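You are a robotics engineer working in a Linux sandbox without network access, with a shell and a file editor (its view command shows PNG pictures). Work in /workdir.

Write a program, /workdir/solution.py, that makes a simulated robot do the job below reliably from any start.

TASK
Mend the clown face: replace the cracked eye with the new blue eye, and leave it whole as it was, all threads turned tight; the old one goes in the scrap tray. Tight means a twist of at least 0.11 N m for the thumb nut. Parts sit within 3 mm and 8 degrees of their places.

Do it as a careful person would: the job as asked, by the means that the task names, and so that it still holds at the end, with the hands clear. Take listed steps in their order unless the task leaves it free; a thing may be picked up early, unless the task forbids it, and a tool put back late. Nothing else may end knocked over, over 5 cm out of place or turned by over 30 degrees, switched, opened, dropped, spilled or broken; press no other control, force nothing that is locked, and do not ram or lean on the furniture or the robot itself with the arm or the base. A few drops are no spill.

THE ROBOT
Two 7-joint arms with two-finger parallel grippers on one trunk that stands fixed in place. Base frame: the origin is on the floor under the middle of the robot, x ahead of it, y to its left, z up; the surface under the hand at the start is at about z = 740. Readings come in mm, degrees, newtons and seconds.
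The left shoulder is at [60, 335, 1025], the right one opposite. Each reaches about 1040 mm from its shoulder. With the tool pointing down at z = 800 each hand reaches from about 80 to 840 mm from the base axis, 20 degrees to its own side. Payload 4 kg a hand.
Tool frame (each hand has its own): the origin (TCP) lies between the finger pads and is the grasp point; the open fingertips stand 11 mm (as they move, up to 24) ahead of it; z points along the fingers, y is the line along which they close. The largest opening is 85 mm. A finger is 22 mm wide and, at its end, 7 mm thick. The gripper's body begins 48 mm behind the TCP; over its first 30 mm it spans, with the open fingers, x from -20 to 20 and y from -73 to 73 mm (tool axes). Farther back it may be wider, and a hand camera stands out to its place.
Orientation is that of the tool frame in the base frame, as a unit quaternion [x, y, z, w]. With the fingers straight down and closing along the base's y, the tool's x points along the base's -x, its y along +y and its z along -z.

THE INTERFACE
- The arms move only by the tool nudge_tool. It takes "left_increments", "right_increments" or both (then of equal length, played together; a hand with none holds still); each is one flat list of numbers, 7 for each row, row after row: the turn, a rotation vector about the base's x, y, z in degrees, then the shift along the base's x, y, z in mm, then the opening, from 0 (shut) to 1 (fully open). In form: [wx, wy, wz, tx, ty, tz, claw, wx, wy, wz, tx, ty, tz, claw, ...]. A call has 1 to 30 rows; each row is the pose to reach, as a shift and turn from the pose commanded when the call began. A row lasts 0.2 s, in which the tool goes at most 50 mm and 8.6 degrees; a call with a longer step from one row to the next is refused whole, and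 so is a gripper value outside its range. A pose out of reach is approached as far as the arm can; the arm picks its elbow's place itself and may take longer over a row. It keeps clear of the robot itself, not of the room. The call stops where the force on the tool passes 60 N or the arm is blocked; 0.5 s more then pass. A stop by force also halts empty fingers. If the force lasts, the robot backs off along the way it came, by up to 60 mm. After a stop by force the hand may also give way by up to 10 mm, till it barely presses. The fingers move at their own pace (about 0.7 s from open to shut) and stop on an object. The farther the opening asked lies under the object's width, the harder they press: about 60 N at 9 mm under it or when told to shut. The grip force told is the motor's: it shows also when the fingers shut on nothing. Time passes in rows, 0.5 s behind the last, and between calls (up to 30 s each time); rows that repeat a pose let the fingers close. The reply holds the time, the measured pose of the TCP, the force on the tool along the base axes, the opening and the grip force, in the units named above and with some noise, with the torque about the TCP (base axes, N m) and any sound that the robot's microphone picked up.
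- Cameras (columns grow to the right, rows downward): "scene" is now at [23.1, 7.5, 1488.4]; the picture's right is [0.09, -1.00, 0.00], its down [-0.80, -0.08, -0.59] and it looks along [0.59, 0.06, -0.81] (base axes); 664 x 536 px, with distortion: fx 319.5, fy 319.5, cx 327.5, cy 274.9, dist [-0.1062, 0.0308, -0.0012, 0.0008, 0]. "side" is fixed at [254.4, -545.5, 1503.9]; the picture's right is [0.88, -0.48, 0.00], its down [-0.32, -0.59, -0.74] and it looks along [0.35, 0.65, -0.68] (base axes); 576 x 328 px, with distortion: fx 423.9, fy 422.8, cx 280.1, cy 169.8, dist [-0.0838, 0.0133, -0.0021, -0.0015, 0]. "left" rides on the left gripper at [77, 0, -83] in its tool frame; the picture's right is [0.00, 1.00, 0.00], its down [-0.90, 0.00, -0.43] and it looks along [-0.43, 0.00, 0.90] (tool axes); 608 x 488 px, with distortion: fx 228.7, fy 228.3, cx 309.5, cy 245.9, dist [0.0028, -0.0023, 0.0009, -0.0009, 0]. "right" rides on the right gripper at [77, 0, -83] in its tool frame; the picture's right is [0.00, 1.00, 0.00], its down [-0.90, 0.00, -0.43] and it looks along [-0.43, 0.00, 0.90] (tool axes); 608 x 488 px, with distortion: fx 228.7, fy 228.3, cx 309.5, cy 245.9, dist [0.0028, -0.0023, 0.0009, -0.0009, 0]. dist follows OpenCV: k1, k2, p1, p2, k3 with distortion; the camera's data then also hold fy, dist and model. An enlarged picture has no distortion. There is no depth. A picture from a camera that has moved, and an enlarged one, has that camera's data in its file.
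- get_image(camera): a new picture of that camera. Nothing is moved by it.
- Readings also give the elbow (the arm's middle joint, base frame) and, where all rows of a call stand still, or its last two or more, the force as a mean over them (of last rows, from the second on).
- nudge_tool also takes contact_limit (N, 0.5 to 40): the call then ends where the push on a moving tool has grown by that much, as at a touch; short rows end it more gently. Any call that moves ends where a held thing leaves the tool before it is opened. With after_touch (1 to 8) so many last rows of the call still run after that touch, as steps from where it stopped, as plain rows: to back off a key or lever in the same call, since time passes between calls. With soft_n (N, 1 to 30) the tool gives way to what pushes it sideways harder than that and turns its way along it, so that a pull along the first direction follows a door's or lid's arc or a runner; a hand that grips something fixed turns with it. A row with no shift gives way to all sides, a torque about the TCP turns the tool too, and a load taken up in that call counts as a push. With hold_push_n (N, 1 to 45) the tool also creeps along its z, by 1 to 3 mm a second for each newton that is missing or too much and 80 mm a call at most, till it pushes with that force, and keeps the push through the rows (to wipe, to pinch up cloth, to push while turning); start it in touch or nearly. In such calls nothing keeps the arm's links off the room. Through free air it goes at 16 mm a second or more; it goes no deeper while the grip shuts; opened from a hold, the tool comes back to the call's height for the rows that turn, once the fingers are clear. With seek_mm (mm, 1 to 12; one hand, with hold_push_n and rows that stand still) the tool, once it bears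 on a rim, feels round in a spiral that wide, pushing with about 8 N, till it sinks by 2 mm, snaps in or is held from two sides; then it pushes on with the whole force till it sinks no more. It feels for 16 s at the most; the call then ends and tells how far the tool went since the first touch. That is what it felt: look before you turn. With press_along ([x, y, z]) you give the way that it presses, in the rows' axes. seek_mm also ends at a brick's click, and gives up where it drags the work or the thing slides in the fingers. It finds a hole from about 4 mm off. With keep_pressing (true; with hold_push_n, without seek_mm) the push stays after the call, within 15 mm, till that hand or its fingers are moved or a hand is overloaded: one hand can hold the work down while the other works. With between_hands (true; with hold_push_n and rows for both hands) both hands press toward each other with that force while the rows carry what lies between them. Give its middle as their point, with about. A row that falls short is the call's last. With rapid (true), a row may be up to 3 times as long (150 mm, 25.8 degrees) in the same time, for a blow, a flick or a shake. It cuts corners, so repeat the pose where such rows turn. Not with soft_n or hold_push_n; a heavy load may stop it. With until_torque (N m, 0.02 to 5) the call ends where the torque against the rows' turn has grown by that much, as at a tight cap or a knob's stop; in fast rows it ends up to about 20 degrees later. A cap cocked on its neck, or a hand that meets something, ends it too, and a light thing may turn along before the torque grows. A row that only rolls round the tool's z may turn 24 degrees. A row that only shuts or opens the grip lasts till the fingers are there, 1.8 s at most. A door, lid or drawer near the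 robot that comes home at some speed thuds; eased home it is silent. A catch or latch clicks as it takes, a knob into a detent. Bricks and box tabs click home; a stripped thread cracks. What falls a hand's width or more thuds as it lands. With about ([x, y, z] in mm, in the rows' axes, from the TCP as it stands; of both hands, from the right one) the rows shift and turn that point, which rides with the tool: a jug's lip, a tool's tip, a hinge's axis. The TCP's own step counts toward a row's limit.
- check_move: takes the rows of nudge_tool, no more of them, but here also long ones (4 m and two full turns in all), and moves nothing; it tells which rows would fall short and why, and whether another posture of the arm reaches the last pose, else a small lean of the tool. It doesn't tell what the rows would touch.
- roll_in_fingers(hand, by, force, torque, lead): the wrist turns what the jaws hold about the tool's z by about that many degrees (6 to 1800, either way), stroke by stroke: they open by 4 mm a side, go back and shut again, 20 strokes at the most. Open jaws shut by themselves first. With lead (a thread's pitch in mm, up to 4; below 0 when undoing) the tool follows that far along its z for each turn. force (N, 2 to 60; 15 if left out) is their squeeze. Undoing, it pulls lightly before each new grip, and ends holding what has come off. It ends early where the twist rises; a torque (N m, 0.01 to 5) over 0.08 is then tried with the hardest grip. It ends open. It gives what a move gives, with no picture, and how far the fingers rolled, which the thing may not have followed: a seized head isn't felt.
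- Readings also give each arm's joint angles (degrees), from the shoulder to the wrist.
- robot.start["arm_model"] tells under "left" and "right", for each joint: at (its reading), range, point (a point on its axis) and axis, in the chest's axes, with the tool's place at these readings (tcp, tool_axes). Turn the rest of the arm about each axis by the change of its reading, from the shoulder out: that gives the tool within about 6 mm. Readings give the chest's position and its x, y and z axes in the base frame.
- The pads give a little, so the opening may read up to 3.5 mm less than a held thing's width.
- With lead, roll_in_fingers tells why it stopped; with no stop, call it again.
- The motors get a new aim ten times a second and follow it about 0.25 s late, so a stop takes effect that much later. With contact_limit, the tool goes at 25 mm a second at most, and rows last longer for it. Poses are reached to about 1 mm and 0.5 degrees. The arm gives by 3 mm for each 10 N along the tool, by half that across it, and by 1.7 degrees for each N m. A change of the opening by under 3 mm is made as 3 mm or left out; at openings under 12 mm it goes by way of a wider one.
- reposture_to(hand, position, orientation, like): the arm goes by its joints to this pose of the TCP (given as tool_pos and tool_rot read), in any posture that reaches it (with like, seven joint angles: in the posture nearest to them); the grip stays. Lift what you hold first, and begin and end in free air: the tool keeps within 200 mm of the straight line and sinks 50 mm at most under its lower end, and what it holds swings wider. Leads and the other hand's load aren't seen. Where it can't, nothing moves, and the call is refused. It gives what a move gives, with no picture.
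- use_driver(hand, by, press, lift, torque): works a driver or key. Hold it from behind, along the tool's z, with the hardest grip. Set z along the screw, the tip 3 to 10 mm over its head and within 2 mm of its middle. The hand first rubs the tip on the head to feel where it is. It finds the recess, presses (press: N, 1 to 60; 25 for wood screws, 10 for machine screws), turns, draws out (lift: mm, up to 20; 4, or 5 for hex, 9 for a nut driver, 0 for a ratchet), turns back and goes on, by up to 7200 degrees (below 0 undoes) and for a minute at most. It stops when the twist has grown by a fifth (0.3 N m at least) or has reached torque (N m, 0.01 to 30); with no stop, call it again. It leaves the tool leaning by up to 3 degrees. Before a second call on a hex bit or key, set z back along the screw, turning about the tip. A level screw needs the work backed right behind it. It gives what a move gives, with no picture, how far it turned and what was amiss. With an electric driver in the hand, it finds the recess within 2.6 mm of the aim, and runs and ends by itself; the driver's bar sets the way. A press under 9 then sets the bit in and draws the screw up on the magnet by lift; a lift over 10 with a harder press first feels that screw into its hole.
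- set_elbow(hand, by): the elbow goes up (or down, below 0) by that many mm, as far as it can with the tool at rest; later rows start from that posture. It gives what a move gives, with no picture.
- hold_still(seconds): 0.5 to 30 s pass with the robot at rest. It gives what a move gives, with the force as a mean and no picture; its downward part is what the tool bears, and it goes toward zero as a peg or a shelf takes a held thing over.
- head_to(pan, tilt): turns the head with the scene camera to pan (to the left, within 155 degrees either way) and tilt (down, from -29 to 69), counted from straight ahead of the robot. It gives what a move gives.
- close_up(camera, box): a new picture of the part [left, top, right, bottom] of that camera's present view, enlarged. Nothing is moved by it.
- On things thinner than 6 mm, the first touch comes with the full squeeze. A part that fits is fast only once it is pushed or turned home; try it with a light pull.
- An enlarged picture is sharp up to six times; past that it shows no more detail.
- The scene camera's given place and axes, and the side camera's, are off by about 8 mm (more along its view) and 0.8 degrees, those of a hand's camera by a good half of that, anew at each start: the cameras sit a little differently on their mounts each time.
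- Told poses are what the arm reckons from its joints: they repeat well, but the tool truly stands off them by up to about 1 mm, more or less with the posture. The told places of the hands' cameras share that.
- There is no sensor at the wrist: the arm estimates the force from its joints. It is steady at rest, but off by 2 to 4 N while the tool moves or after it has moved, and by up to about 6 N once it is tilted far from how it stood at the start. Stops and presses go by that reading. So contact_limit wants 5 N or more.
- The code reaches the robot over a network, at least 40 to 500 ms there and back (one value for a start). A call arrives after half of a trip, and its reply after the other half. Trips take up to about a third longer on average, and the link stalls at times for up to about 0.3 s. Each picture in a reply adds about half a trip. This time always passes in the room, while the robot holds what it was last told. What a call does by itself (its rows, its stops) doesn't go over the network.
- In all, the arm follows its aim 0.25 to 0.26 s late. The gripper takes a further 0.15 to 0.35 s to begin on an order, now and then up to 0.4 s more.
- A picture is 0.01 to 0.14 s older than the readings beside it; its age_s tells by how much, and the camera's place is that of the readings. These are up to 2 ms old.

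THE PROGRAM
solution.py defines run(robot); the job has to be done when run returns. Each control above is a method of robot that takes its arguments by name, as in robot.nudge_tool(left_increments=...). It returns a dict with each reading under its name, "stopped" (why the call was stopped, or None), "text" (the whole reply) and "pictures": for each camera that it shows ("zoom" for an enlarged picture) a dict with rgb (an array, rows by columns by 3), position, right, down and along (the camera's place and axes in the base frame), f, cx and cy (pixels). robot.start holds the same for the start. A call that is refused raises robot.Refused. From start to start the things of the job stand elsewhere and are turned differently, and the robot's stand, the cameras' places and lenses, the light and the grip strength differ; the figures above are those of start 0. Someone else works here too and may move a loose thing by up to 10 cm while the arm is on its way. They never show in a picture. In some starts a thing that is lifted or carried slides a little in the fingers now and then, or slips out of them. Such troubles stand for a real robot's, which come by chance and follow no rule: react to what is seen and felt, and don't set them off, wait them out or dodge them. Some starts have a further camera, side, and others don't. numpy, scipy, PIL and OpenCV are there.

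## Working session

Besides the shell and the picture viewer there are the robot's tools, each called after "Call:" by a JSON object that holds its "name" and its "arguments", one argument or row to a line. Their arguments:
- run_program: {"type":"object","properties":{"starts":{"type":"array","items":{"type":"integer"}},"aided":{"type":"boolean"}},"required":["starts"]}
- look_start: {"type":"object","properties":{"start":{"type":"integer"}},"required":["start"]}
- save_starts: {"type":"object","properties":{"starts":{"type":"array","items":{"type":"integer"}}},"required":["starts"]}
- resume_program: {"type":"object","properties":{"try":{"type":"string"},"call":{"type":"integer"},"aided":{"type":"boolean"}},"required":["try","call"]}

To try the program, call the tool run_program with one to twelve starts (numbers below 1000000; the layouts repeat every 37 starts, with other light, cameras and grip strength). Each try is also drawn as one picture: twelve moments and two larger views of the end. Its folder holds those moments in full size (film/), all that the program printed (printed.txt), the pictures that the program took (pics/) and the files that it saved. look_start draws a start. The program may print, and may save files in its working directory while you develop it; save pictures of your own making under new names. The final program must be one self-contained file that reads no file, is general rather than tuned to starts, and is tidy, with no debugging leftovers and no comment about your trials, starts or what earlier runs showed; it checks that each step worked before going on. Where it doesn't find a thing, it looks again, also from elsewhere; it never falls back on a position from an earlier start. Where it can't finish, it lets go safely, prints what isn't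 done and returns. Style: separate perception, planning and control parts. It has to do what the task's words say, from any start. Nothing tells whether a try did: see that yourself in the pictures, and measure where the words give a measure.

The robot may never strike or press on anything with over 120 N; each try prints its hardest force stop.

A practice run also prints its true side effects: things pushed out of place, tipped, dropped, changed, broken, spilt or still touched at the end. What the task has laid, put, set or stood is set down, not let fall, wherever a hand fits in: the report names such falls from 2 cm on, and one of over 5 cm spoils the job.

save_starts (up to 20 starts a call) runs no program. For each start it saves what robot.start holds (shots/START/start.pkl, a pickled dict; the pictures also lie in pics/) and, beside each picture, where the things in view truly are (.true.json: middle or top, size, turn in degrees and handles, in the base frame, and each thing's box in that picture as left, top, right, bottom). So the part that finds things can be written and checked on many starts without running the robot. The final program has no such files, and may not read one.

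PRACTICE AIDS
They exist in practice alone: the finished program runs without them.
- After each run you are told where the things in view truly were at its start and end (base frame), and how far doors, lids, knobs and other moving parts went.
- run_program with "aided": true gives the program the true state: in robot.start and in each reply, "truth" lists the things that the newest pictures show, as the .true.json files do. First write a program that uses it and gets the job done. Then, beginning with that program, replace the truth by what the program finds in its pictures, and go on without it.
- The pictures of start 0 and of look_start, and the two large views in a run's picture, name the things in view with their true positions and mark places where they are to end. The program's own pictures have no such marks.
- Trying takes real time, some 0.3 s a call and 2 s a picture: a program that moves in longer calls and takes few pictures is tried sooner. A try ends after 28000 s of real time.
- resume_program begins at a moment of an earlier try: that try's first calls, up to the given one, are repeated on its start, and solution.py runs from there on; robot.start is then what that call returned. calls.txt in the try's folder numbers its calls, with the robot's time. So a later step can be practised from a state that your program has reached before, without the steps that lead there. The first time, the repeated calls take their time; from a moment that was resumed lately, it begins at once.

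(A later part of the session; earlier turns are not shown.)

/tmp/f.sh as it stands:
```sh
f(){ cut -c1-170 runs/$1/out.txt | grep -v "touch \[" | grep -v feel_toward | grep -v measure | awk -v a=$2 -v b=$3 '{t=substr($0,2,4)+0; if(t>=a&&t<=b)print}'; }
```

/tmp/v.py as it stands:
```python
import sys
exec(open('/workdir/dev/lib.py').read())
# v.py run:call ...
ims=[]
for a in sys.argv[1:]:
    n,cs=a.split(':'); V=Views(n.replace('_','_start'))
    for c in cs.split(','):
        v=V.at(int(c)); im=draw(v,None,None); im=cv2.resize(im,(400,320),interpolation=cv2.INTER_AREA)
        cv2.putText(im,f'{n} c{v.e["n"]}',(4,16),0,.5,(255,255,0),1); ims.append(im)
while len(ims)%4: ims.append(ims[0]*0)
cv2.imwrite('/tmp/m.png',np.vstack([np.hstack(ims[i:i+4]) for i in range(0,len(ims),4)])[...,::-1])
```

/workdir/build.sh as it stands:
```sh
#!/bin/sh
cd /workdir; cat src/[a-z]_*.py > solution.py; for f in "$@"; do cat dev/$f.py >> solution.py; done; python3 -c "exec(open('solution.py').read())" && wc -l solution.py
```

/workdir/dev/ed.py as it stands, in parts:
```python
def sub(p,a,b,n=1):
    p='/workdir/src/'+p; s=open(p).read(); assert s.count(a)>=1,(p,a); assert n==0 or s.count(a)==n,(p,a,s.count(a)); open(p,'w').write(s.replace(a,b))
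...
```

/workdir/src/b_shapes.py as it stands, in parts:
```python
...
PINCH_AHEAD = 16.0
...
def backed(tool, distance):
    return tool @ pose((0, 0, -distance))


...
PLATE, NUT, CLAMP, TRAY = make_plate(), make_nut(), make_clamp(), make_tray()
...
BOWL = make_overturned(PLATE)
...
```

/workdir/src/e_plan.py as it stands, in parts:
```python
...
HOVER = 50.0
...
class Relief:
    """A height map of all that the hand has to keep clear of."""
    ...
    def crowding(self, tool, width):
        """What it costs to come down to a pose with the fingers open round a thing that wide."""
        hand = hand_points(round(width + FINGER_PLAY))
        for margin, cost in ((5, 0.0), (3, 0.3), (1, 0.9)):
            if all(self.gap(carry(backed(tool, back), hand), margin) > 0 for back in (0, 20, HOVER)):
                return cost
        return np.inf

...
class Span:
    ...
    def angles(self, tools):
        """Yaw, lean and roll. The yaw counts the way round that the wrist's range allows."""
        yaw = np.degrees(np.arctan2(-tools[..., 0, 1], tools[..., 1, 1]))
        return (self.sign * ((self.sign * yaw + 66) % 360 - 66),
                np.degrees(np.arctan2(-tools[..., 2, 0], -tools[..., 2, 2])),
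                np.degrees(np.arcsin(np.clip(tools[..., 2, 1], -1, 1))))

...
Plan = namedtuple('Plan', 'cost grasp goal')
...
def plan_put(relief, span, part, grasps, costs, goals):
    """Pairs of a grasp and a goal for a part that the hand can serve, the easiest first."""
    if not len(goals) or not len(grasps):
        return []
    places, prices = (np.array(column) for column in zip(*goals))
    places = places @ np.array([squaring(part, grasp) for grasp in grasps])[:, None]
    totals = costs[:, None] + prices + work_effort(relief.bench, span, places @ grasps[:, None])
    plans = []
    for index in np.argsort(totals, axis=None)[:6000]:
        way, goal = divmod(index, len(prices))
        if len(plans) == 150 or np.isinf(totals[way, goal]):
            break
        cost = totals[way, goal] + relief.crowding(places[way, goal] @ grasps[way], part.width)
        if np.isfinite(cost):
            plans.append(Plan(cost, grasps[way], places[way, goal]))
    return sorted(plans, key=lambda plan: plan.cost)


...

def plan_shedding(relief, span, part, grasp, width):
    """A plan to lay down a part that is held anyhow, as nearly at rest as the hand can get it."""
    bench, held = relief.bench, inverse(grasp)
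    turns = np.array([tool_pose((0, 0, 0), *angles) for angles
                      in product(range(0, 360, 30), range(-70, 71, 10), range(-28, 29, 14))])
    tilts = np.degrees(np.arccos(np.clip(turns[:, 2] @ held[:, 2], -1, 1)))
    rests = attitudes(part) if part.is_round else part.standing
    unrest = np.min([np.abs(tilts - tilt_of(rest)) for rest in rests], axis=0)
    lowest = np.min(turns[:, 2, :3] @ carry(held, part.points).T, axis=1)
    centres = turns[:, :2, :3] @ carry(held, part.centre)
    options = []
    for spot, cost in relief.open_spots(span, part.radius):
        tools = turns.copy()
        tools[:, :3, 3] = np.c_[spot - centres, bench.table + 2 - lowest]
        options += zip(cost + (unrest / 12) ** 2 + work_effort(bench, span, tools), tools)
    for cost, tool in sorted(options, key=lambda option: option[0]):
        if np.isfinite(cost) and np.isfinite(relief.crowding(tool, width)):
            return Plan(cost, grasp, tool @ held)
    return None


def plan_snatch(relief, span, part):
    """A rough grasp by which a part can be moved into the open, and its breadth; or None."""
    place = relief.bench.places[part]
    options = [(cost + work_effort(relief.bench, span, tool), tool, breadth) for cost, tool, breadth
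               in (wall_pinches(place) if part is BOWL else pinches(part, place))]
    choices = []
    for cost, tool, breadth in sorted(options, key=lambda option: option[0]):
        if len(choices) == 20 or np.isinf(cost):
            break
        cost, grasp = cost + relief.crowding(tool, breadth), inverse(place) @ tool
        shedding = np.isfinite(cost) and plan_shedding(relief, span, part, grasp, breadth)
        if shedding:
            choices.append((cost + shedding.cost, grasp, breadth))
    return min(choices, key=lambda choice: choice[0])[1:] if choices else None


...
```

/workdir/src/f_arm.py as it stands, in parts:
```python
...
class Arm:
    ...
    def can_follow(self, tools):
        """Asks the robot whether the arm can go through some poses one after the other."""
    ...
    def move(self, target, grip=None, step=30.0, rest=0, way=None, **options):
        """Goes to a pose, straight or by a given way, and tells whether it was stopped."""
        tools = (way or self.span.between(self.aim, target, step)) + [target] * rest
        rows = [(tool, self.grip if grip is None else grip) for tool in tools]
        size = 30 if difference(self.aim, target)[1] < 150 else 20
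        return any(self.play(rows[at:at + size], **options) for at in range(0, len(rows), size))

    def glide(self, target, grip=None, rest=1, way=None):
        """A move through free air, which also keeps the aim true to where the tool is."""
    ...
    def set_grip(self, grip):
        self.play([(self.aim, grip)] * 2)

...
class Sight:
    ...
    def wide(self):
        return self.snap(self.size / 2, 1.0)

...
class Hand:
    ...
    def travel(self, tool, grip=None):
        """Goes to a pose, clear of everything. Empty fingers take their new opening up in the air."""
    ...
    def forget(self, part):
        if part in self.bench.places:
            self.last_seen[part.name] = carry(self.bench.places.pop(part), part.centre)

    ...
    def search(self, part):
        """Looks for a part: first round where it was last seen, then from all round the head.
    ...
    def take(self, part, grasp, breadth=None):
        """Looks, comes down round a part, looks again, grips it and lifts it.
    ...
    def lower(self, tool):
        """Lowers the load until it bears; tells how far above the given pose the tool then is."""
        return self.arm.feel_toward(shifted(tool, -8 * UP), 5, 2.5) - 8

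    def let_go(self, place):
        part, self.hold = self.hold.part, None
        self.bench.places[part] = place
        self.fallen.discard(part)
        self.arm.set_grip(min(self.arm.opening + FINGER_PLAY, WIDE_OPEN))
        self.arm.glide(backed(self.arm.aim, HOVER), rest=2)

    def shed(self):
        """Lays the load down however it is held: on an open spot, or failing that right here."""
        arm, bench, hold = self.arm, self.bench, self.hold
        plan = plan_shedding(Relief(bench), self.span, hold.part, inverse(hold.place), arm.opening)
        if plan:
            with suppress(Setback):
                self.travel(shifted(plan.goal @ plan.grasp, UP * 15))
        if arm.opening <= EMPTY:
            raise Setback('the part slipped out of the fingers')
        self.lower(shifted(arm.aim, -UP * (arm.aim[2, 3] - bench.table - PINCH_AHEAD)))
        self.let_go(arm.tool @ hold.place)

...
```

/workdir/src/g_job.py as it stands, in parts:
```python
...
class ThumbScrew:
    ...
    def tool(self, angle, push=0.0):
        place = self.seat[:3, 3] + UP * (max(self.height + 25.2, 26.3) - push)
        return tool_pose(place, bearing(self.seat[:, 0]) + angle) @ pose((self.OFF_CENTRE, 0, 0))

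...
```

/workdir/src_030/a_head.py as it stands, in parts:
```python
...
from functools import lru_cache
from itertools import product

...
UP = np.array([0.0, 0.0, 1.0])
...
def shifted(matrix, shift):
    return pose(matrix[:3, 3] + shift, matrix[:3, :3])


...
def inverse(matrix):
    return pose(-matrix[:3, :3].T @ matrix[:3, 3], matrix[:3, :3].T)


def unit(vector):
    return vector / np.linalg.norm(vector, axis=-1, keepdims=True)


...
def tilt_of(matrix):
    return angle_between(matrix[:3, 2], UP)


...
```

Call:
{"name": "resume_program", "arguments": {
  "try": "025_start0",
  "call": 365,
  "aided": true
}}

```text
start 0: the program ran to its end; ended at 924 s after 130 calls; force stops 0; side effects: none; picture: runs/031_start0/film.png
truly, at the start (base frame, mm): blue eye middle [614.0, -47.0, 804.0], turned -90.0 degrees; blue eye middle [492.0, 14.0, 757.0], turned 76.0 degrees; face plate middle [605.0, -65.0, 818.0], turned -90.0 degrees; cracked eye middle [614.0, -83.0, 804.0], turned -90.0 degrees; mend scrap top [593.0, 78.0, 744.0], turned -128.0 degrees; pinned hair strip middle [541.0, 254.0, 756.0], turned 0.0 degrees; pinned hair strip middle [485.0, 254.0, 756.0], turned 0.0 degrees; pinned hair strip middle [597.0, 254.0, 756.0], turned 0.0 degrees; scrap tray middle [593.0, 78.0, 751.0], turned -128.0 degrees; pinned hair strip middle [653.0, 254.0, 756.0], turned 0.0 degrees; pinned hair strip middle [709.0, 254.0, 756.0], turned 0.0 degrees; pinned hair strip middle [765.0, 254.0, 756.0], turned 0.0 degrees; leaflet middle [843.0, -70.0, 873.0], turned -84.0 degrees
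truly, at the end (base frame, mm): blue eye middle [614.0, -47.0, 804.0], turned -90.0 degrees; blue eye middle [614.0, -83.0, 804.0], turned 67.0 degrees; eye clamp middle [602.0, -65.0, 798.0], turned -90.0 degrees; thumb nut middle [584.0, -65.0, 807.0], turned -132.0 degrees; face plate middle [605.0, -65.0, 818.0], turned -88.0 degrees; cracked eye middle [576.0, 73.0, 755.0], turned 85.0 degrees; mend scrap top [592.0, 79.0, 744.0], turned -128.0 degrees; scrap tray middle [592.0, 79.0, 751.0], turned -128.0 degrees; leaflet middle [843.0, -70.0, 873.0], turned -84.0 degrees; pinned hair strip middle [597.0, 254.0, 756.0], turned 0.0 degrees; pinned hair strip middle [541.0, 254.0, 756.0], turned 0.0 degrees; pinned hair strip middle [653.0, 254.0, 756.0], turned 0.0 degrees; pinned hair strip middle [485.0, 254.0, 756.0], turned 0.0 degrees; pinned hair strip middle [709.0, 254.0, 756.0], turned 0.0 degrees; doll eye box middle [485.0, 670.0, 748.0], turned -6.0 degrees; pinned hair strip middle [765.0, 254.0, 756.0], turned 0.0 degrees
ok snapping the face plate on
```

```bash
cd /workdir && . /tmp/f.sh; f 031_start0 0 2000 | head -90
```

```text
[ 645 c2] fit_plate 
[ 645 c2]  bring face plate Seat
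[ 645 c2]   search face plate
[ 647 c4]    examine (face plate face plate) [ 626.04 -108.49  782.08]
[ 654 c10]     = recognise face plate Fit(1.00 P[ 555.  -187.4  780.4][-264.  -31.   10.]) err[ 0.5 -0.7 -1.6] yaw-175.0 tilt146
[ 654 c10]    = examine  face plate 
[ 654 c10]   = search  face plate 
[ 654 c10]   fish_out face plate
[ 654 c10]    take face plate P[46.5 -0.8 -2.5] h67.7 t58.0 21.00
[ 693 c17]     = take_hold face plate Hold(0.00 pinch[-5.26 43.49 16.75] swing122.1) err[ 2.5  4.3 -1.6] yaw-168.0 tilt147
[ 696 c19]    shed 
[ 707 c24]     = lower  23.72 
[ 710 c26]       > nudge_tool right hand out of reach, approached as far as the arm can: row 2 (row 2: joint 6 at its end (1 is at the shoulder) [592.9, -303.7, 792.0] F 
[ 711 c27]       > nudge_tool right hand out of reach, approached as far as the arm can: row 1 (row 1: joint 6 at its end (1 is at the shoulder) [593.0, -306.4, 793.6] F 
[ 711 c27]     !! SETBACK the arm does not reach that far
[ 711 c27] recover 
[ 713 c29] fit_plate 
[ 713 c29]  bring face plate Seat
[ 713 c29]   search face plate
[ 714 c30]      > nudge_tool right hand out of reach, approached as far as the arm can: row 2 (row 2: joint 6 at its end (1 is at the shoulder) [593.2, -299.6, 876.7] F [
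[ 719 c33]    examine (face plate face plate) [ 577.72 -202.3   748.78]
[ 726 c39]     = recognise face plate Fit(0.99 P[ 579.2 -198.2  780.7][ 28. -26. -26.]) err[-0.4 -1.  -1.3] yaw118.0 tilt144
[ 726 c39]    = examine  face plate 
[ 726 c39]   = search  face plate 
[ 726 c39]   fish_out face plate
[ 726 c39]    take face plate P[  5.8 -40.5  -2.5] h-8.9 t58.0 21.00
[ 766 c46]     = take_hold face plate Hold(0.00 pinch[-2.23 39.26 14.03] swing121.9) err[ 1.6  3.  -0.3] yaw130.0 tilt144
[ 768 c48]    shed 
[ 774 c50]       > nudge_tool right hand out of reach, approached as far as the arm can: row 17 (row 17: joint 6 at its end (1 is at the shoulder) [587.0, -263.5, 839.9] 
[ 781 c54]     = lower  23.52 
[ 784 c56]       > nudge_tool right hand out of reach, approached as far as the arm can: row 2 (row 2: joint 6 at its end (1 is at the shoulder) [595.6, -300.3, 791.8] F 
[ 785 c57]       > nudge_tool right hand out of reach, approached as far as the arm can: row 1 (row 1: joint 6 at its end (1 is at the shoulder) [594.4, -303.6, 794.3] F 
[ 785 c57]     !! SETBACK the arm does not reach that far
[ 785 c57] recover 
[ 788 c59] fit_plate 
[ 788 c59]  bring face plate Seat
[ 788 c59]   search face plate
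[ 789 c60]      > nudge_tool right hand out of reach, approached as far as the arm can: row 2 (row 2: joint 6 at its end (1 is at the shoulder) [596.5, -297.5, 878.1] F [
[ 794 c63]    examine (face plate face plate) [ 628.52 -244.48  748.78]
[ 800 c69]     = recognise face plate Fit(0.95 P[ 616.6 -242.   780.5][-22.  30.  17.]) err[-0.  -0.6 -1.5] yaw-112.0 tilt146
[ 800 c69]    = examine  face plate 
[ 800 c69]   = search  face plate 
[ 800 c69]   fish_out face plate
[ 800 c69]    take face plate P[17.4 38.  -2.5] h143.4 t58.0 21.00
[ 840 c76]     = take_hold face plate Hold(0.00 pinch[-2.59 41.03  8.81] swing122.0) err[-4.  -0.6 -2.5] yaw-107.0 tilt149
[ 843 c78]    shed 
[ 854 c83]     = lower  22.32 
[ 856 c85]       > nudge_tool right hand out of reach, approached as far as the arm can: row 2 (row 2: joint 6 at its end (1 is at the shoulder) [595.0, -297.9, 790.7] F 
[ 857 c86]       > nudge_tool right hand out of reach, approached as far as the arm can: row 1 (row 1: joint 6 at its end (1 is at the shoulder) [593.6, -300.6, 792.7] F 
[ 857 c86]     !! SETBACK the arm does not reach that far
[ 857 c86] recover 
[ 860 c88] fit_plate 
[ 860 c88]  bring face plate Seat
[ 860 c88]   search face plate
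[ 862 c89]      > nudge_tool right hand out of reach, approached as far as the arm can: row 2 (row 2: joint 6 at its end (1 is at the shoulder) [594.3, -294.6, 875.9] F [
[ 863 c90]      > nudge_tool right hand out of reach, approached as far as the arm can: row 2 (row 2: joint 6 at its end (1 is at the shoulder) [595.7, -289.3, 881.2] F [
[ 867 c93]    examine (face plate face plate) [ 602.77 -269.04  748.78]
[ 875 c99]     = recognise face plate Fit(0.78 P[ 605.8 -267.5  739.8] h128.6 t0.0) err[-0.5 -0.2  0.1] yaw39.0 tilt0
[ 875 c99]    = examine  face plate 
[ 875 c99]   = search  face plate 
[ 875 c100]   = first_in_reach  Plan(1.43 P[596.8 -64.9 852.5][-110.   -0.    0.]) 
[ 875 c100]   take face plate P[-7.9  0.  59. ][-110.   -0.    0.]
[ 884 c103]    = refine face plate Fit(0.87 P[ 606.3 -266.8  739.8] h127.0 t0.0) err[0.  0.5 0.1] yaw39.0 tilt0
[ 888 c106]    = refine face plate Fit(0.75 P[ 605.9 -266.9  739.8] h126.6 t0.0) err[-0.4  0.4  0.1] yaw39.0 tilt0
[ 890 c108]    = take_hold face plate Hold(0.65 pinch[-0.05  0.23 17.24] swing0.2) err[0.  0.7 0.1] yaw39.0 tilt0
[ 890 c108]   put Seat
[ 890 c109]    = first_in_reach  Plan(1.25 P[596.5 -64.8 855.7][-109.   -0.    0.]) 
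[ 897 c113]    = check_hold  Hold(0.65 pinch[-0.05  0.23 17.24] swing0.2) err[ 0.4 -0.9 -0.2] yaw-87.0 tilt0 same
[ 903 c115]    = lower  -0.43 
[ 906 c118]    = refine face plate Fit(0.84 P[605.  -65.1 793.5] h0.7 t0.0) err[ 0.4 -0.1  0.8] yaw-88.0 tilt0
[ 917 c124]    > nudge_tool  [597.3, -64.9, 868.9] F [-4.1, -1.8, 14.6] Tz 0.08 o 0.0 g 49.0 yaw 0.1
[ 918 c125]    > nudge_tool  [597.4, -64.9, 868.9] F [-5.7, -2.7, 18.9] Tz 0.08 o 0.0 g 49.8 yaw -0.0
[ 919 c126]    > nudge_tool  [597.2, -64.8, 868.8] F [-5.4, -3.2, 23.4] Tz 0.07 o 0.0 g 50.0 yaw -0.1
[ 920 c127]    > nudge_tool  [597.5, -64.4, 868.6] F [-6.0, -3.8, 27.6] Tz 0.04 o 0.0 g 50.2 yaw -0.1
[ 921 c128]    > nudge_tool  [597.6, -64.4, 868.5] F [-6.8, -3.4, 30.5] Tz 0.04 o 0.0 g 49.7 yaw -0.0
[ 922 c129]    > nudge_tool heard: snap [596.5, -65.0, 867.8] F [-11.1, -7.2, 35.1] Tz -0.01 o 0.0 g 49.9 yaw -0.0
[ 924 c130] end
```

Call:
{"name": "resume_program", "arguments": {
  "try": "025_start9",
  "call": 136,
  "aided": true
}}

```text
start 9: the program ran to its end; ended at 312 s after 33 calls; force stops 0; side effects: none; picture: runs/032_start9/film.png
truly, at the start (base frame, mm): blue eye middle [614.0, 3.0, 804.0], turned -90.0 degrees; blue eye middle [627.0, 150.0, 757.0], turned -8.0 degrees; face plate middle [605.0, -15.0, 818.0], turned -90.0 degrees; cracked eye middle [614.0, -33.0, 804.0], turned -90.0 degrees; mend scrap top [582.0, -158.0, 744.0], turned -146.0 degrees; pinned hair strip middle [485.0, 304.0, 756.0], turned 0.0 degrees; pinned hair strip middle [541.0, 304.0, 756.0], turned 0.0 degrees; pinned hair strip middle [597.0, 304.0, 756.0], turned 0.0 degrees; pinned hair strip middle [653.0, 304.0, 756.0], turned 0.0 degrees; pinned hair strip middle [709.0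, 304.0, 756.0], turned 0.0 degrees; pinned hair strip middle [765.0, 304.0, 756.0], turned 0.0 degrees; scrap tray middle [582.0, -158.0, 751.0], turned -146.0 degrees; leaflet middle [778.0, -42.0, 873.0], turned -89.0 degrees
truly, at the end (base frame, mm): blue eye middle [614.0, 3.0, 804.0], turned -90.0 degrees; blue eye middle [627.0, 150.0, 757.0], turned -8.0 degrees; eye clamp middle [480.0, 124.0, 744.0], turned -60.0 degrees; thumb nut middle [575.0, 105.0, 745.0], turned -176.0 degrees; face plate middle [434.0, -14.0, 766.0], turned -90.0 degrees; cracked eye middle [614.0, -33.0, 804.0], turned -90.0 degrees; mend scrap top [582.0, -158.0, 744.0], turned -146.0 degrees; pinned hair strip middle [485.0, 304.0, 756.0], turned 0.0 degrees; pinned hair strip middle [541.0, 304.0, 756.0], turned 0.0 degrees; pinned hair strip middle [597.0, 304.0, 756.0], turned 0.0 degrees; pinned hair strip middle [653.0, 304.0, 756.0], turned 0.0 degrees; pinned hair strip middle [709.0, 304.0, 756.0], turned 0.0 degrees; scrap tray middle [582.0, -158.0, 751.0], turned -146.0 degrees; leaflet middle [778.0, -42.0, 873.0], turned -89.0 degrees; pinned hair strip middle [765.0, 304.0, 756.0], turned 0.0 degrees; doll eye box middle [485.0, 720.0, 748.0], turned -6.0 degrees
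ok taking off the eye clamp
```

Call:
{"name": "resume_program", "arguments": {
  "try": "023_start6",
  "call": 63,
  "aided": true
}}

```text
start 6: the program ran to its end; ended at 1137 s after 406 calls; force stops 0; side effects: none; picture: runs/033_start6/film.png
truly, at the start (base frame, mm): blue eye middle [678.0, 204.0, 757.0], turned 167.0 degrees; face plate middle [655.0, 35.0, 818.0], turned -90.0 degrees; cracked eye middle [664.0, 17.0, 804.0], turned -90.0 degrees; mend scrap top [540.0, 98.0, 744.0], turned -101.0 degrees; pinned hair strip middle [535.0, 354.0, 756.0], turned 0.0 degrees; pinned hair strip middle [591.0, 354.0, 756.0], turned 0.0 degrees; pinned hair strip middle [647.0, 354.0, 756.0], turned 0.0 degrees; scrap tray middle [540.0, 98.0, 751.0], turned -101.0 degrees; pinned hair strip middle [703.0, 354.0, 756.0], turned 0.0 degrees; pinned hair strip middle [759.0, 354.0, 756.0], turned 0.0 degrees; pinned hair strip middle [815.0, 354.0, 756.0], turned 0.0 degrees
truly, at the end (base frame, mm): blue eye middle [664.0, 53.0, 804.0], turned -90.0 degrees; blue eye middle [679.0, 212.0, 757.0], turned 175.0 degrees; eye clamp middle [652.0, 35.0, 798.0], turned -90.0 degrees; thumb nut middle [634.0, 35.0, 807.0], turned -90.0 degrees; face plate middle [279.0, -110.0, 766.0], turned 106.0 degrees; cracked eye middle [664.0, 17.0, 804.0], turned -91.0 degrees; mend scrap top [535.0, 99.0, 744.0], turned -102.0 degrees; scrap tray middle [535.0, 99.0, 751.0], turned -102.0 degrees
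ok taking off the face plate
```

```bash
cd /workdir; . /tmp/f.sh; f 032_start9 0 2000 | head -30; f 033_start6 0 2000 | grep -v "out of reach" | grep -E "recognise|take |take_hold|lower|SETBACK|shed" | cut -c1-150 | head -70
```

```text
[ 266 c2] bring eye clamp Parking
[ 266 c2]  search eye clamp
[ 268 c4]   examine (eye clamp eye clamp) [421.88  53.94 745.15]
[ 275 c10]    = recognise eye clamp Fit(0.94 P[442.   62.5 749.4] h-157.9 t89.8) err[0.2 0.3 0.4] yaw-158.0 tilt90
[ 275 c10]   = examine  eye clamp 
[ 275 c10]  = search  eye clamp 
[ 275 c10]  fish_out eye clamp
[ 275 c10]   take eye clamp P[ 44.3 -35.9   4.8][-231.   90.  -38.] 27.15
[ 285 c13]    = refine eye clamp Fit(0.99 P[442.2  62.7 749.4] h-157.9 t89.8) err[0.4 0.5 0.4] yaw-158.0 tilt90
[ 288 c15]    = refine eye clamp Fit(0.94 P[442.2  62.8 749.4] h-157.9 t89.8) err[0.4 0.6 0.4] yaw-158.0 tilt90
[ 290 c17]    = take_hold eye clamp Hold(0.03 pinch[-3.82 11.57 56.08] swing-89.4) err[ 1.4 -2.4  0.4] yaw151.0 tilt91
[ 290 c17]   shed 
[ 298 c22]    = lower  43.05 
[ 301 c24]  search eye clamp
[ 304 c27]   examine (eye clamp eye clamp) [473.12 121.54 748.65]
[ 311 c33]    = recognise eye clamp Fit(0.99 P[494.9 133.3 740.6] h-149.9 t0.0) err[-0.1  0.5  1.1] yaw-60.0 tilt180
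[ 311 c33]   = examine  eye clamp 
[ 311 c33]  = search  eye clamp 
[ 311 c33] end
[  84 c3]  take face plate P[-7.9  0.  59. ][ 0. -0.  0.]
[  87 c6]   !! SETBACK the face plate is not where it should be
[ 102 c19]    = recognise face plate Fit(0.95 P[609.3 153.9 783.8][174. -45. -12.]) err[ 0.6  0.5 -1.1] yaw83.0 tilt134
[ 102 c19]   take face plate P[ -2.1 -40.8  -2.5] h-17.9 t58.0 21.00
[ 142 c26]    = take_hold face plate Hold(0.00 pinch[-3.09 39.6  10.4 ] swing122.1) err[-2.4 -0.5 -2.1] yaw88.0 tilt138
[ 145 c28]   shed 
[ 157 c33]    = lower  23.26 
[ 172 c45]    = recognise face plate Fit(1.00 P[352.5  37.7 780.4][105. -32. -11.]) err[ 0.3 -1.  -1.2] yaw-166.0 tilt146
[ 172 c45]   take face plate P[28.  32.5 -2.5] h-17.9 t58.0 21.00
[ 212 c52]    = take_hold face plate Hold(0.00 pinch[ -6.6  -39.55  15.34] swing122.3) err[-2.7  2.  -3.2] yaw-175.0 tilt149
[ 214 c54]   shed 
[ 225 c59]    = lower  28.56 
[ 239 c70]    = recognise face plate Fit(1.00 P[417.3  37.2 781. ][ 74. -26. -29.]) err[-0.1 -0.3 -0.6] yaw160.0 tilt143
[ 239 c70]   take face plate P[43.  15.2 -2.5] h-46.6 t58.0 21.00
[ 278 c77]    = take_hold face plate Hold(0.00 pinch[ -7.21 -40.49  18.53] swing122.3) err[-4.1  6.7 -1.6] yaw145.0 tilt145
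[ 280 c79]   shed 
[ 292 c84]    = lower  22.16 
[ 306 c95]    = recognise face plate Fit(0.75 P[421.8 -31.9 780. ][167.  28. -20.]) err[ 0.9 -0.3 -2. ] yaw74.0 tilt145
[ 306 c95]   take face plate P[  9.9 -40.   -2.5] h-152.9 t58.0 21.00
[ 345 c102]    = take_hold face plate Hold(0.00 pinch[ -2.61 -39.67  10.27] swing122.1) err[ 2.9 -2.3 -3. ] yaw66.0 tilt149
[ 348 c104]   shed 
[ 358 c109]    = lower  21.96 
[ 361 c111]  !! SETBACK the face plate does not come to lie right
[ 376 c122]    = recognise face plate Fit(0.98 P[467.2 -74.9 780.3][ 20.  26. -27.]) err[ 0.3 -0.4 -1.9] yaw-69.0 tilt143
[ 376 c122]   take face plate P[ 24.4 -34.9  -2.5] h-133.4 t58.0 21.00
[ 416 c129]    = take_hold face plate Hold(0.00 pinch[ -1.46 -41.65  12.14] swing122.1) err[-7.7  6.6 -1.9] yaw-81.0 tilt143
[ 418 c131]   shed 
[ 431 c136]    = lower  15.16 
[ 446 c148]    = recognise face plate Fit(0.93 P[ 436.8 -102.3  781. ][ 18.  33. -11.]) err[ 0.3  0.1 -0.9] yaw-70.0 tilt146
[ 446 c148]   take face plate P[  2.1 -40.8  -2.5] h-162.1 t58.0 21.00
[ 487 c155]    = take_hold face plate Hold(0.00 pinch[ -3.26 -39.    10.63] swing122.1) err[-4.7  0.1 -1.9] yaw-77.0 tilt149
[ 489 c157]   shed 
[ 503 c163]    = lower  22.76 
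[ 518 c175]    = recognise face plate Fit(0.91 P[ 498.8 -109.1  780.4][28. 27. 24.]) err[ 0.6 -0.1 -1.1] yaw-62.0 tilt145
[ 518 c175]   take face plate P[-43.  -15.2  -2.5] h133.4 t58.0 21.00
[ 562 c183]    = take_hold face plate Hold(0.00 pinch[ -6.3  -42.04  17.8 ] swing122.0) err[-2.4 -7.1 -2.1] yaw-78.0 tilt144
[ 564 c185]   shed 
[ 567 c187]    !! SETBACK the part slipped out of the fingers
[ 586 c199]    = recognise face plate Fit(0.22 P[666.3 -14.3 739.9] h-127.4 t0.0) err[91.  40.4  1.3] yaw-111.0 tilt134
[ 586 c199]    = recognise face plate Fit(0.91 P[593.  -49.3 782.2][160.  34.  33.]) err[ 0.3 -0.5 -1.3] yaw-111.0 tilt134
[ 586 c199]   take face plate P[-43.  -15.2  -2.5] h133.4 t58.0 21.00
[ 624 c206]    = take_hold face plate Hold(0.00 pinch[ -7.4  -41.78  17.69] swing121.7) err[11.3  0.5 -1.3] yaw-124.0 tilt134
[ 626 c208]   shed 
[ 636 c213]    = lower  19.16 
[ 652 c225]    = recognise face plate Fit(0.94 P[ 474.  -162.8  781.1][111.  32. -12.]) err[ 0.5 -0.5 -1. ] yaw19.0 tilt146
[ 652 c225]   take face plate P[  9.9 -40.   -2.5] h-152.9 t58.0 21.00
[ 696 c233]    = take_hold face plate Hold(0.00 pinch[ -2.78 -39.89   9.46] swing122.1) err[-0.5 -3.5 -2. ] yaw14.0 tilt150
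[ 698 c235]   shed 
[ 714 c241]    = lower  22.46 
[ 730 c253]    = recognise face plate Fit(0.95 P[464.8 -91.7 781.1][198. -33.  -0.]) err[ 0.8 -0.1 -0.8] yaw-71.0 tilt147
[ 730 c253]   take face plate P[13.6 39.  -2.5] h0.0 t58.0 21.00
[ 771 c260]    = take_hold face plate Hold(0.00 pinch[ -4.44 -38.54  13.84] swing122.2) err[-3.2 -1.1 -1.8] yaw-79.0 tilt150
[ 773 c262]   shed 
[ 787 c268]    = lower  25.26 
[ 801 c279]    = recognise face plate Fit(1.00 P[423.1 -18.7 780.9][ 73. -32. -11.]) err[ 0.1 -0.7 -0.7] yaw163.0 tilt146
[ 801 c279]   take face plate P[28.  32.5 -2.5] h-17.9 t58.0 21.00
[ 839 c286]    = take_hold face plate Hold(0.00 pinch[ -6.91 -39.39  14.83] swing122.4) err[-0.9  2.3 -2.7] yaw154.0 tilt151
[ 842 c288]   shed 
[ 843 c289]    !! SETBACK the part slipped out of the fingers
[ 858 c300]    = recognise face plate Fit(0.96 P[454.4 -28.1 780.8][ 62. -25.  29.]) err[-0.2 -0.8 -0.9] yaw154.0 tilt143
[ 858 c300]   take face plate P[-30.7  30.9  -2.5] h56.9 t58.0 21.00
[ 896 c307]    = take_hold face plate Hold(0.00 pinch[ -2.5  -42.49   9.9 ] swing122.0) err[ 5.8 -0.8 -0.9] yaw146.0 tilt146
[ 898 c309]   shed 
[ 908 c314]    = lower  18.26 
[ 923 c326]    = recognise face plate Fit(0.99 P[397.8 -77.1 780.7][-23.  31. -16.]) err[ 0.5 -0.2 -1.2] yaw-112.0 tilt146
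[ 923 c326]   take face plate P[  9.9 -40.   -2.5] h-152.9 t58.0 21.00
[ 963 c333]    = take_hold face plate Hold(0.00 pinch[ -2.46 -39.94   9.31] swing122.2) err[-2.5  1.8 -2.2] yaw-118.0 tilt150
[ 965 c335]   shed 
[ 976 c340]    = lower  24.86 
[ 990 c351]    = recognise face plate Fit(0.99 P[443.6 -52.8 780.5][165. -32.   8.]) err[ 0.7 -0.5 -1.3] yaw-104.0 tilt147
```

View /workdir/runs/031_start0/film.png

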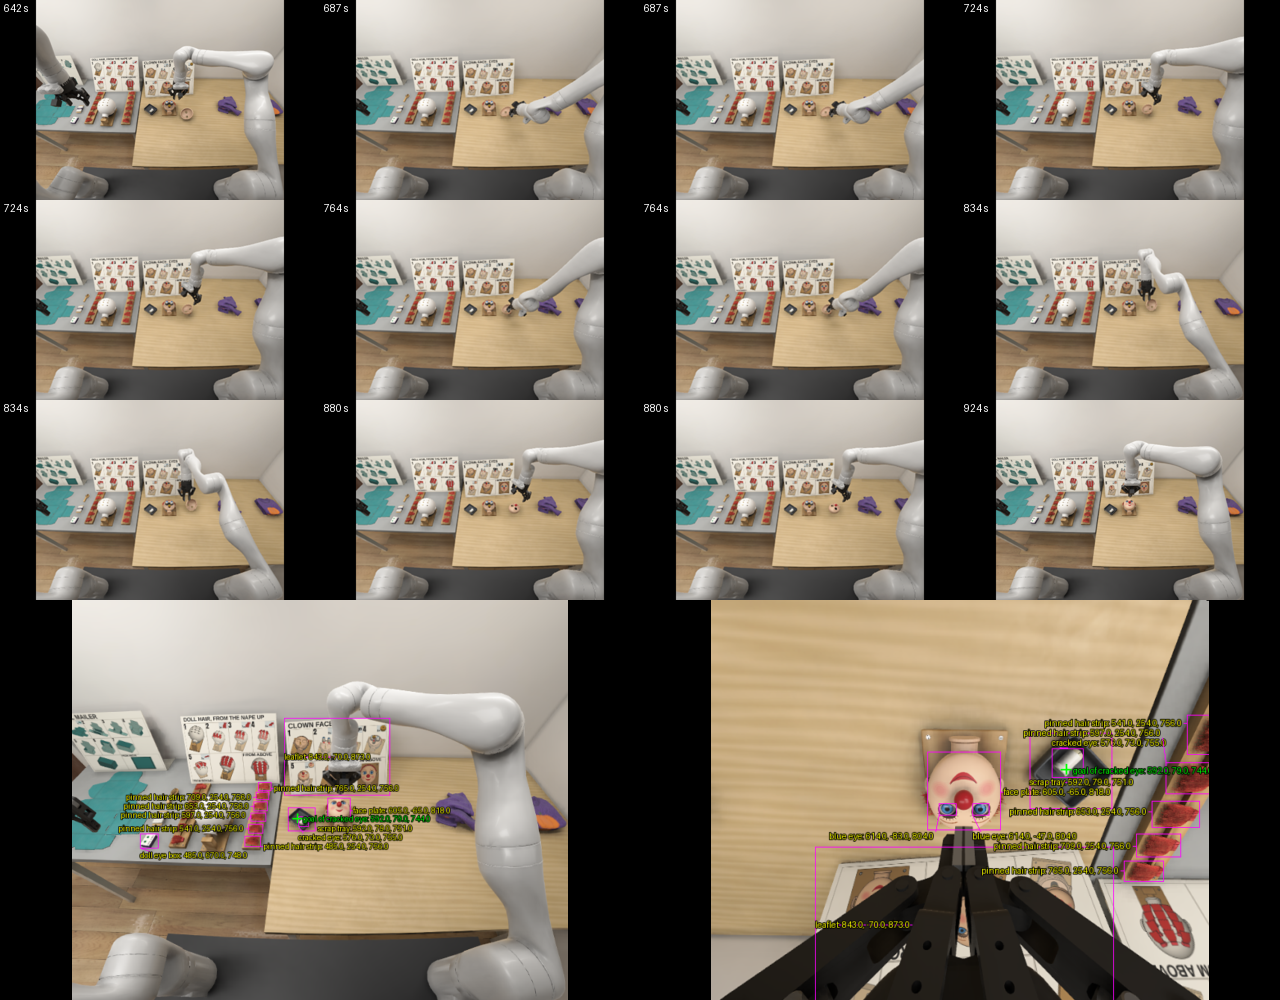

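```bash
cd /workdir && cat > dev/x.py <<'EOF'
def _peek(h, tag):
    h.sight.wide(); t = [x for x in _S['truth'] if x['name'] == 'face plate']
    a = h.arm; say('PEEK', tag, a.tool[:3, 3], np.round(h.span.angles(a.tool)), 'o', a.opening, t and (t[0]['centre'], t[0]['tilt'], t[0]['yaw']))
def _experiment(r):
    h = r.hand; h.forget(PLATE); arm = h.arm
    h.last_seen[PLATE.name] = np.array([628, 155, 767.])
    g = h.search(PLATE)
    h.take(g, *plan_snatch(Relief(h.bench, g), h.span, g)); _peek(h, 'taken')
    hold = h.hold
    plan = plan_shedding(Relief(h.bench), h.span, hold.part, inverse(hold.place), arm.opening)
    say('plan tilt', tilt_of(plan.goal), (plan.goal @ plan.grasp)[:3, 3])
    arm.glide(shifted(arm.aim, UP * 30)); _peek(h, 'lifted')
    h.travel(shifted(plan.goal @ plan.grasp, UP * 15)); _peek(h, 'over')
    h.lower(shifted(arm.aim, -UP * (arm.aim[2, 3] - h.bench.table - PINCH_AHEAD))); _peek(h, 'down')
    arm.set_grip(arm.opening + 9); _peek(h, 'open')
    for _ in range(4):
        arm.move(backed(arm.aim, 12), rest=1); _peek(h, 'back')
EOF
./build.sh hook res x; rm -f out.txt
```

```text
2087 solution.py
```

Call:
{"name": "resume_program", "arguments": {
  "try": "023_start6",
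  "call": 63,
  "aided": true
}}

```text
start 6: the program ran to its end; ended at 157 s after 40 calls; force stops 0; side effects: mend face is still touched; picture: runs/034_start6/film.png
truly, at the start (base frame, mm): blue eye middle [678.0, 204.0, 757.0], turned 167.0 degrees; face plate middle [655.0, 35.0, 818.0], turned -90.0 degrees; cracked eye middle [664.0, 17.0, 804.0], turned -90.0 degrees; mend scrap top [540.0, 98.0, 744.0], turned -101.0 degrees; pinned hair strip middle [535.0, 354.0, 756.0], turned 0.0 degrees; pinned hair strip middle [591.0, 354.0, 756.0], turned 0.0 degrees; pinned hair strip middle [647.0, 354.0, 756.0], turned 0.0 degrees; scrap tray middle [540.0, 98.0, 751.0], turned -101.0 degrees; pinned hair strip middle [703.0, 354.0, 756.0], turned 0.0 degrees; pinned hair strip middle [759.0, 354.0, 756.0], turned 0.0 degrees; pinned hair strip middle [815.0, 354.0, 756.0], turned 0.0 degrees
truly, at the end (base frame, mm): blue eye middle [664.0, 53.0, 804.0], turned -90.0 degrees; blue eye middle [679.0, 212.0, 757.0], turned 175.0 degrees; eye clamp middle [652.0, 35.0, 798.0], turned -90.0 degrees; thumb nut middle [634.0, 35.0, 807.0], turned -90.0 degrees; face plate middle [438.0, 16.0, 790.0], turned -17.0 degrees; cracked eye middle [664.0, 17.0, 804.0], turned -91.0 degrees; mend scrap top [540.0, 98.0, 744.0], turned -101.0 degrees; scrap tray middle [540.0, 98.0, 751.0], turned -101.0 degrees; pinned hair strip middle [535.0, 354.0, 756.0], turned 0.0 degrees; pinned hair strip middle [591.0, 354.0, 756.0], turned 0.0 degrees; pinned hair strip middle [647.0, 354.0, 756.0], turned 0.0 degrees; pinned hair strip middle [703.0, 354.0, 756.0], turned 0.0 degrees; leaflet middle [899.0, -10.0, 873.0], turned -98.0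 degrees; pinned hair strip middle [759.0, 354.0, 756.0], turned 0.0 degrees
```

```bash
cd /workdir && grep -E "PEEK|plan tilt|lower" runs/034_start6/out.txt | cut -c1-170; cs=$(grep PEEK runs/034_start6/out.txt | sed 's/.* c\([0-9]*\)\].*/\1/' | tail -8 | paste -sd,); python3 /tmp/v.py 034_6:$cs
```

```text
[ 137 c21] PEEK taken [610.5 194.2 793.8] [186.  12.   1.] o 6.0 ([632.0, 156.0, 769.0], 137, 88.0)
[ 137 c21] plan tilt 52.21325925451841 [474.14  -9.26 785.57]
[ 138 c23] PEEK lifted [610.6 193.6 824.4] [186.  12.   1.] o 6.0 ([632.0, 156.0, 800.0], 137, 88.0)
[ 146 c27] PEEK over [474.2  -9.9 800.9] [ 60. -70.   0.] o 6.0 ([426.0, -14.0, 814.0], 55, -24.0)
[ 150 c29] = lower  22.86 
[ 150 c30] PEEK down [474.7  -9.4 778.8] [ 60. -70.   0.] o 6.0 ([427.0, -14.0, 793.0], 54, -24.0)
[ 152 c32] PEEK open [474.6  -9.4 778.8] [ 60. -70.   0.] o 14.8 ([423.0, -2.0, 791.0], 48, -33.0)
[ 153 c34] PEEK back [479.4   0.1 783. ] [ 60. -70.   0.] o 14.8 ([423.0, 3.0, 790.0], 48, -29.0)
[ 155 c36] PEEK back [485.4  10.1 787.1] [ 60. -70.   0.] o 14.8 ([429.0, 7.0, 791.0], 50, -24.0)
[ 156 c38] PEEK back [491.2  20.4 791.3] [ 60. -70.   0.] o 14.8 ([434.0, 16.0, 789.0], 49, -21.0)
[ 157 c40] PEEK back [496.6  29.9 795.2] [ 60. -70.   0.] o 14.8 ([438.0, 16.0, 790.0], 52, -17.0)
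```

View /tmp/m.png

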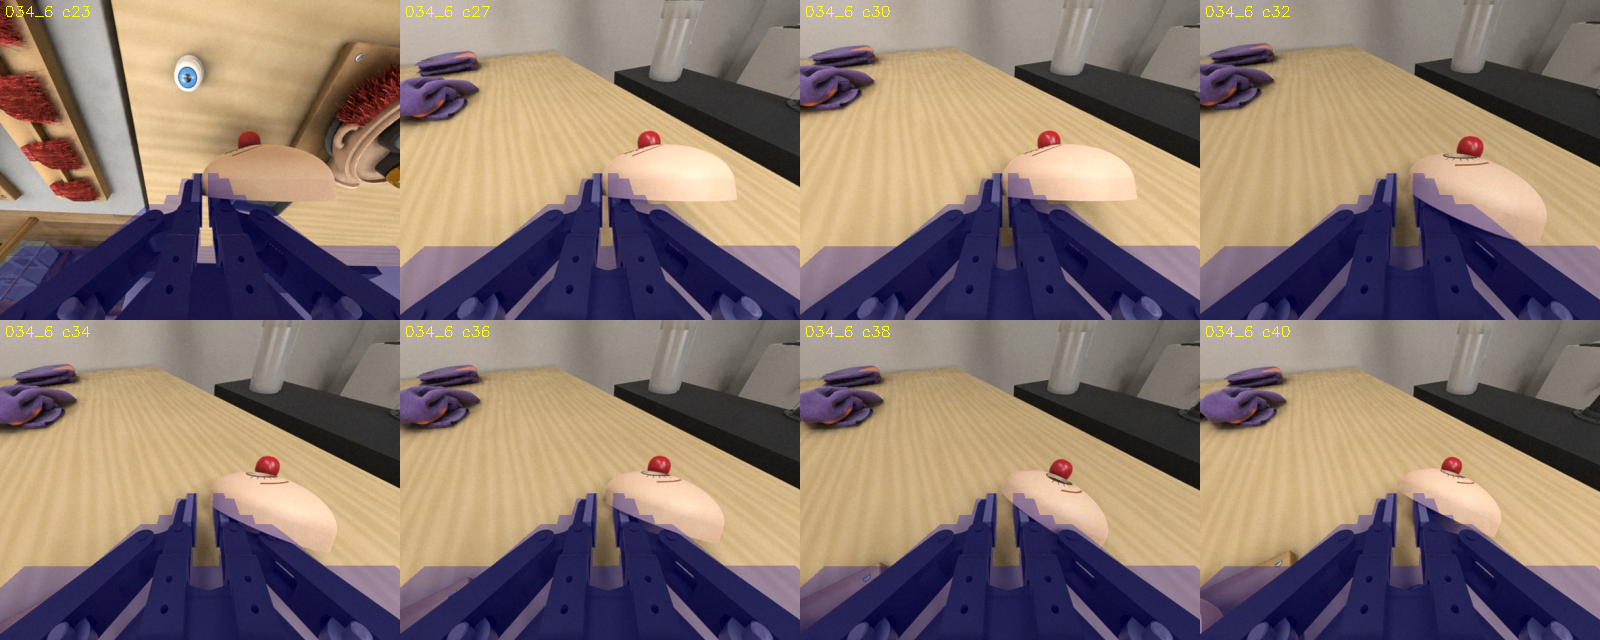

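```bash
cd /workdir && cat > /tmp/e1.py <<'EOF'
exec(open('/workdir/dev/ed.py').read())
sub('a_head.py','from itertools import product','from itertools import islice, product')
sub('e_plan.py','''def plan_shedding(relief, span, part, grasp, width):
    """A plan to lay down a part that is held anyhow, as nearly at rest as the hand can get it."""
''','''def withdrawal(part, tool):
    """Where the hand goes when it has let go of a part.

    From under the plate that it has turned over it is drawn level, so that the plate slides off.
    """
    if part is BOWL:
        return shifted(tool, -110 * unit(tool[:3, 2] * [1, 1, 0] + 1e-9))
    return backed(tool, HOVER)


def plan_shedding(relief, span, part, grasp, width):
    """Plans to lay down a part that is held anyhow, first those that leave it most nearly at rest."""
''')
sub('e_plan.py','''        if np.isfinite(cost) and np.isfinite(relief.crowding(tool, width)):
            return Plan(cost, grasp, tool @ held)
    return None
''','''        if np.isfinite(cost) and all(np.isfinite(relief.crowding(stage, width))
                                     for stage in (tool, withdrawal(part, tool))):
            yield Plan(cost, grasp, tool @ held)
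''')
sub('e_plan.py','''        shedding = np.isfinite(cost) and plan_shedding(relief, span, part, grasp, breadth)
        if shedding:
            choices.append((cost + shedding.cost, grasp, breadth))
''','''        if np.isfinite(cost):
            choices += [(cost + shedding.cost, grasp, breadth) for shedding
                        in islice(plan_shedding(relief, span, part, grasp, breadth), 1)]
''')
sub('f_arm.py','''        self.arm.glide(backed(self.arm.aim, HOVER), rest=2)

    def shed''','''        self.arm.glide(withdrawal(part, self.arm.aim), rest=2)

    def shed''')
sub('f_arm.py','''        plan = plan_shedding(Relief(bench), self.span, hold.part, inverse(hold.place), arm.opening)
        if plan:
            with suppress(Setback):
                self.travel(shifted(plan.goal @ plan.grasp, UP * 15))
''','''        plans = plan_shedding(Relief(bench), self.span, hold.part, inverse(hold.place), arm.opening)
        for plan in islice(plans, 20):
            tool = plan.goal @ plan.grasp
            if arm.can_follow([shifted(tool, UP * HOVER), tool, withdrawal(hold.part, tool)]):
                with suppress(Setback):
                    self.travel(shifted(tool, UP * 15))
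                break
''')
EOF
python3 /tmp/e1.py; ./build.sh hook res; rm -f out.txt
```

```text
2083 solution.py
```

Call:
{"name": "resume_program", "arguments": {
  "try": "023_start6",
  "call": 63,
  "aided": true
}}

```text
start 6: the program ran to its end; ended at 173 s after 46 calls; force stops 0; side effects: none; picture: runs/035_start6/film.png
truly, at the start (base frame, mm): blue eye middle [678.0, 204.0, 757.0], turned 167.0 degrees; face plate middle [655.0, 35.0, 818.0], turned -90.0 degrees; cracked eye middle [664.0, 17.0, 804.0], turned -90.0 degrees; mend scrap top [540.0, 98.0, 744.0], turned -101.0 degrees; pinned hair strip middle [535.0, 354.0, 756.0], turned 0.0 degrees; pinned hair strip middle [591.0, 354.0, 756.0], turned 0.0 degrees; pinned hair strip middle [647.0, 354.0, 756.0], turned 0.0 degrees; scrap tray middle [540.0, 98.0, 751.0], turned -101.0 degrees; pinned hair strip middle [703.0, 354.0, 756.0], turned 0.0 degrees; pinned hair strip middle [759.0, 354.0, 756.0], turned 0.0 degrees; pinned hair strip middle [815.0, 354.0, 756.0], turned 0.0 degrees
truly, at the end (base frame, mm): blue eye middle [664.0, 53.0, 804.0], turned -90.0 degrees; blue eye middle [679.0, 212.0, 757.0], turned 175.0 degrees; eye clamp middle [652.0, 35.0, 798.0], turned -90.0 degrees; thumb nut middle [634.0, 35.0, 807.0], turned -90.0 degrees; face plate middle [450.0, -3.0, 766.0], turned 65.0 degrees; cracked eye middle [664.0, 17.0, 804.0], turned -91.0 degrees; mend scrap top [540.0, 98.0, 744.0], turned -101.0 degrees; scrap tray middle [540.0, 98.0, 751.0], turned -101.0 degrees; pinned hair strip middle [535.0, 354.0, 756.0], turned 0.0 degrees; pinned hair strip middle [591.0, 354.0, 756.0], turned 0.0 degrees; pinned hair strip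 middle [647.0, 354.0, 756.0], turned 0.0 degrees; leaflet middle [899.0, -10.0, 873.0], turned -98.0 degrees
ok taking off the face plate
```

Call:
{"name": "resume_program", "arguments": {
  "try": "025_start0",
  "call": 365,
  "aided": true
}}

```text
start 0: the program ran to its end; ended at 970 s after 152 calls; force stops 0; side effects: none; picture: runs/036_start0/film.png
truly, at the start (base frame, mm): blue eye middle [614.0, -47.0, 804.0], turned -90.0 degrees; blue eye middle [492.0, 14.0, 757.0], turned 76.0 degrees; face plate middle [605.0, -65.0, 818.0], turned -90.0 degrees; cracked eye middle [614.0, -83.0, 804.0], turned -90.0 degrees; mend scrap top [593.0, 78.0, 744.0], turned -128.0 degrees; pinned hair strip middle [541.0, 254.0, 756.0], turned 0.0 degrees; pinned hair strip middle [485.0, 254.0, 756.0], turned 0.0 degrees; pinned hair strip middle [597.0, 254.0, 756.0], turned 0.0 degrees; scrap tray middle [593.0, 78.0, 751.0], turned -128.0 degrees; pinned hair strip middle [653.0, 254.0, 756.0], turned 0.0 degrees; pinned hair strip middle [709.0, 254.0, 756.0], turned 0.0 degrees; pinned hair strip middle [765.0, 254.0, 756.0], turned 0.0 degrees; leaflet middle [843.0, -70.0, 873.0], turned -84.0 degrees
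truly, at the end (base frame, mm): blue eye middle [614.0, -47.0, 804.0], turned -90.0 degrees; blue eye middle [614.0, -83.0, 804.0], turned 67.0 degrees; eye clamp middle [602.0, -65.0, 798.0], turned -90.0 degrees; thumb nut middle [584.0, -65.0, 807.0], turned -132.0 degrees; face plate middle [605.0, -65.0, 818.0], turned -91.0 degrees; cracked eye middle [576.0, 73.0, 755.0], turned 85.0 degrees; mend scrap top [592.0, 79.0, 744.0], turned -128.0 degrees; scrap tray middle [592.0, 79.0, 751.0], turned -128.0 degrees; leaflet middle [843.0, -70.0, 873.0], turned -84.0 degrees; pinned hair strip middle [597.0, 254.0, 756.0], turned 0.0 degrees; pinned hair strip middle [541.0, 254.0, 756.0], turned 0.0 degrees; pinned hair strip middle [653.0, 254.0, 756.0], turned 0.0 degrees; pinned hair strip middle [485.0, 254.0, 756.0], turned 0.0 degrees; pinned hair strip middle [709.0, 254.0, 756.0], turned 0.0 degrees; doll eye box middle [485.0, 670.0, 748.0], turned -6.0 degrees; pinned hair strip middle [765.0, 254.0, 756.0], turned 0.0 degrees
ok snapping the face plate on
```

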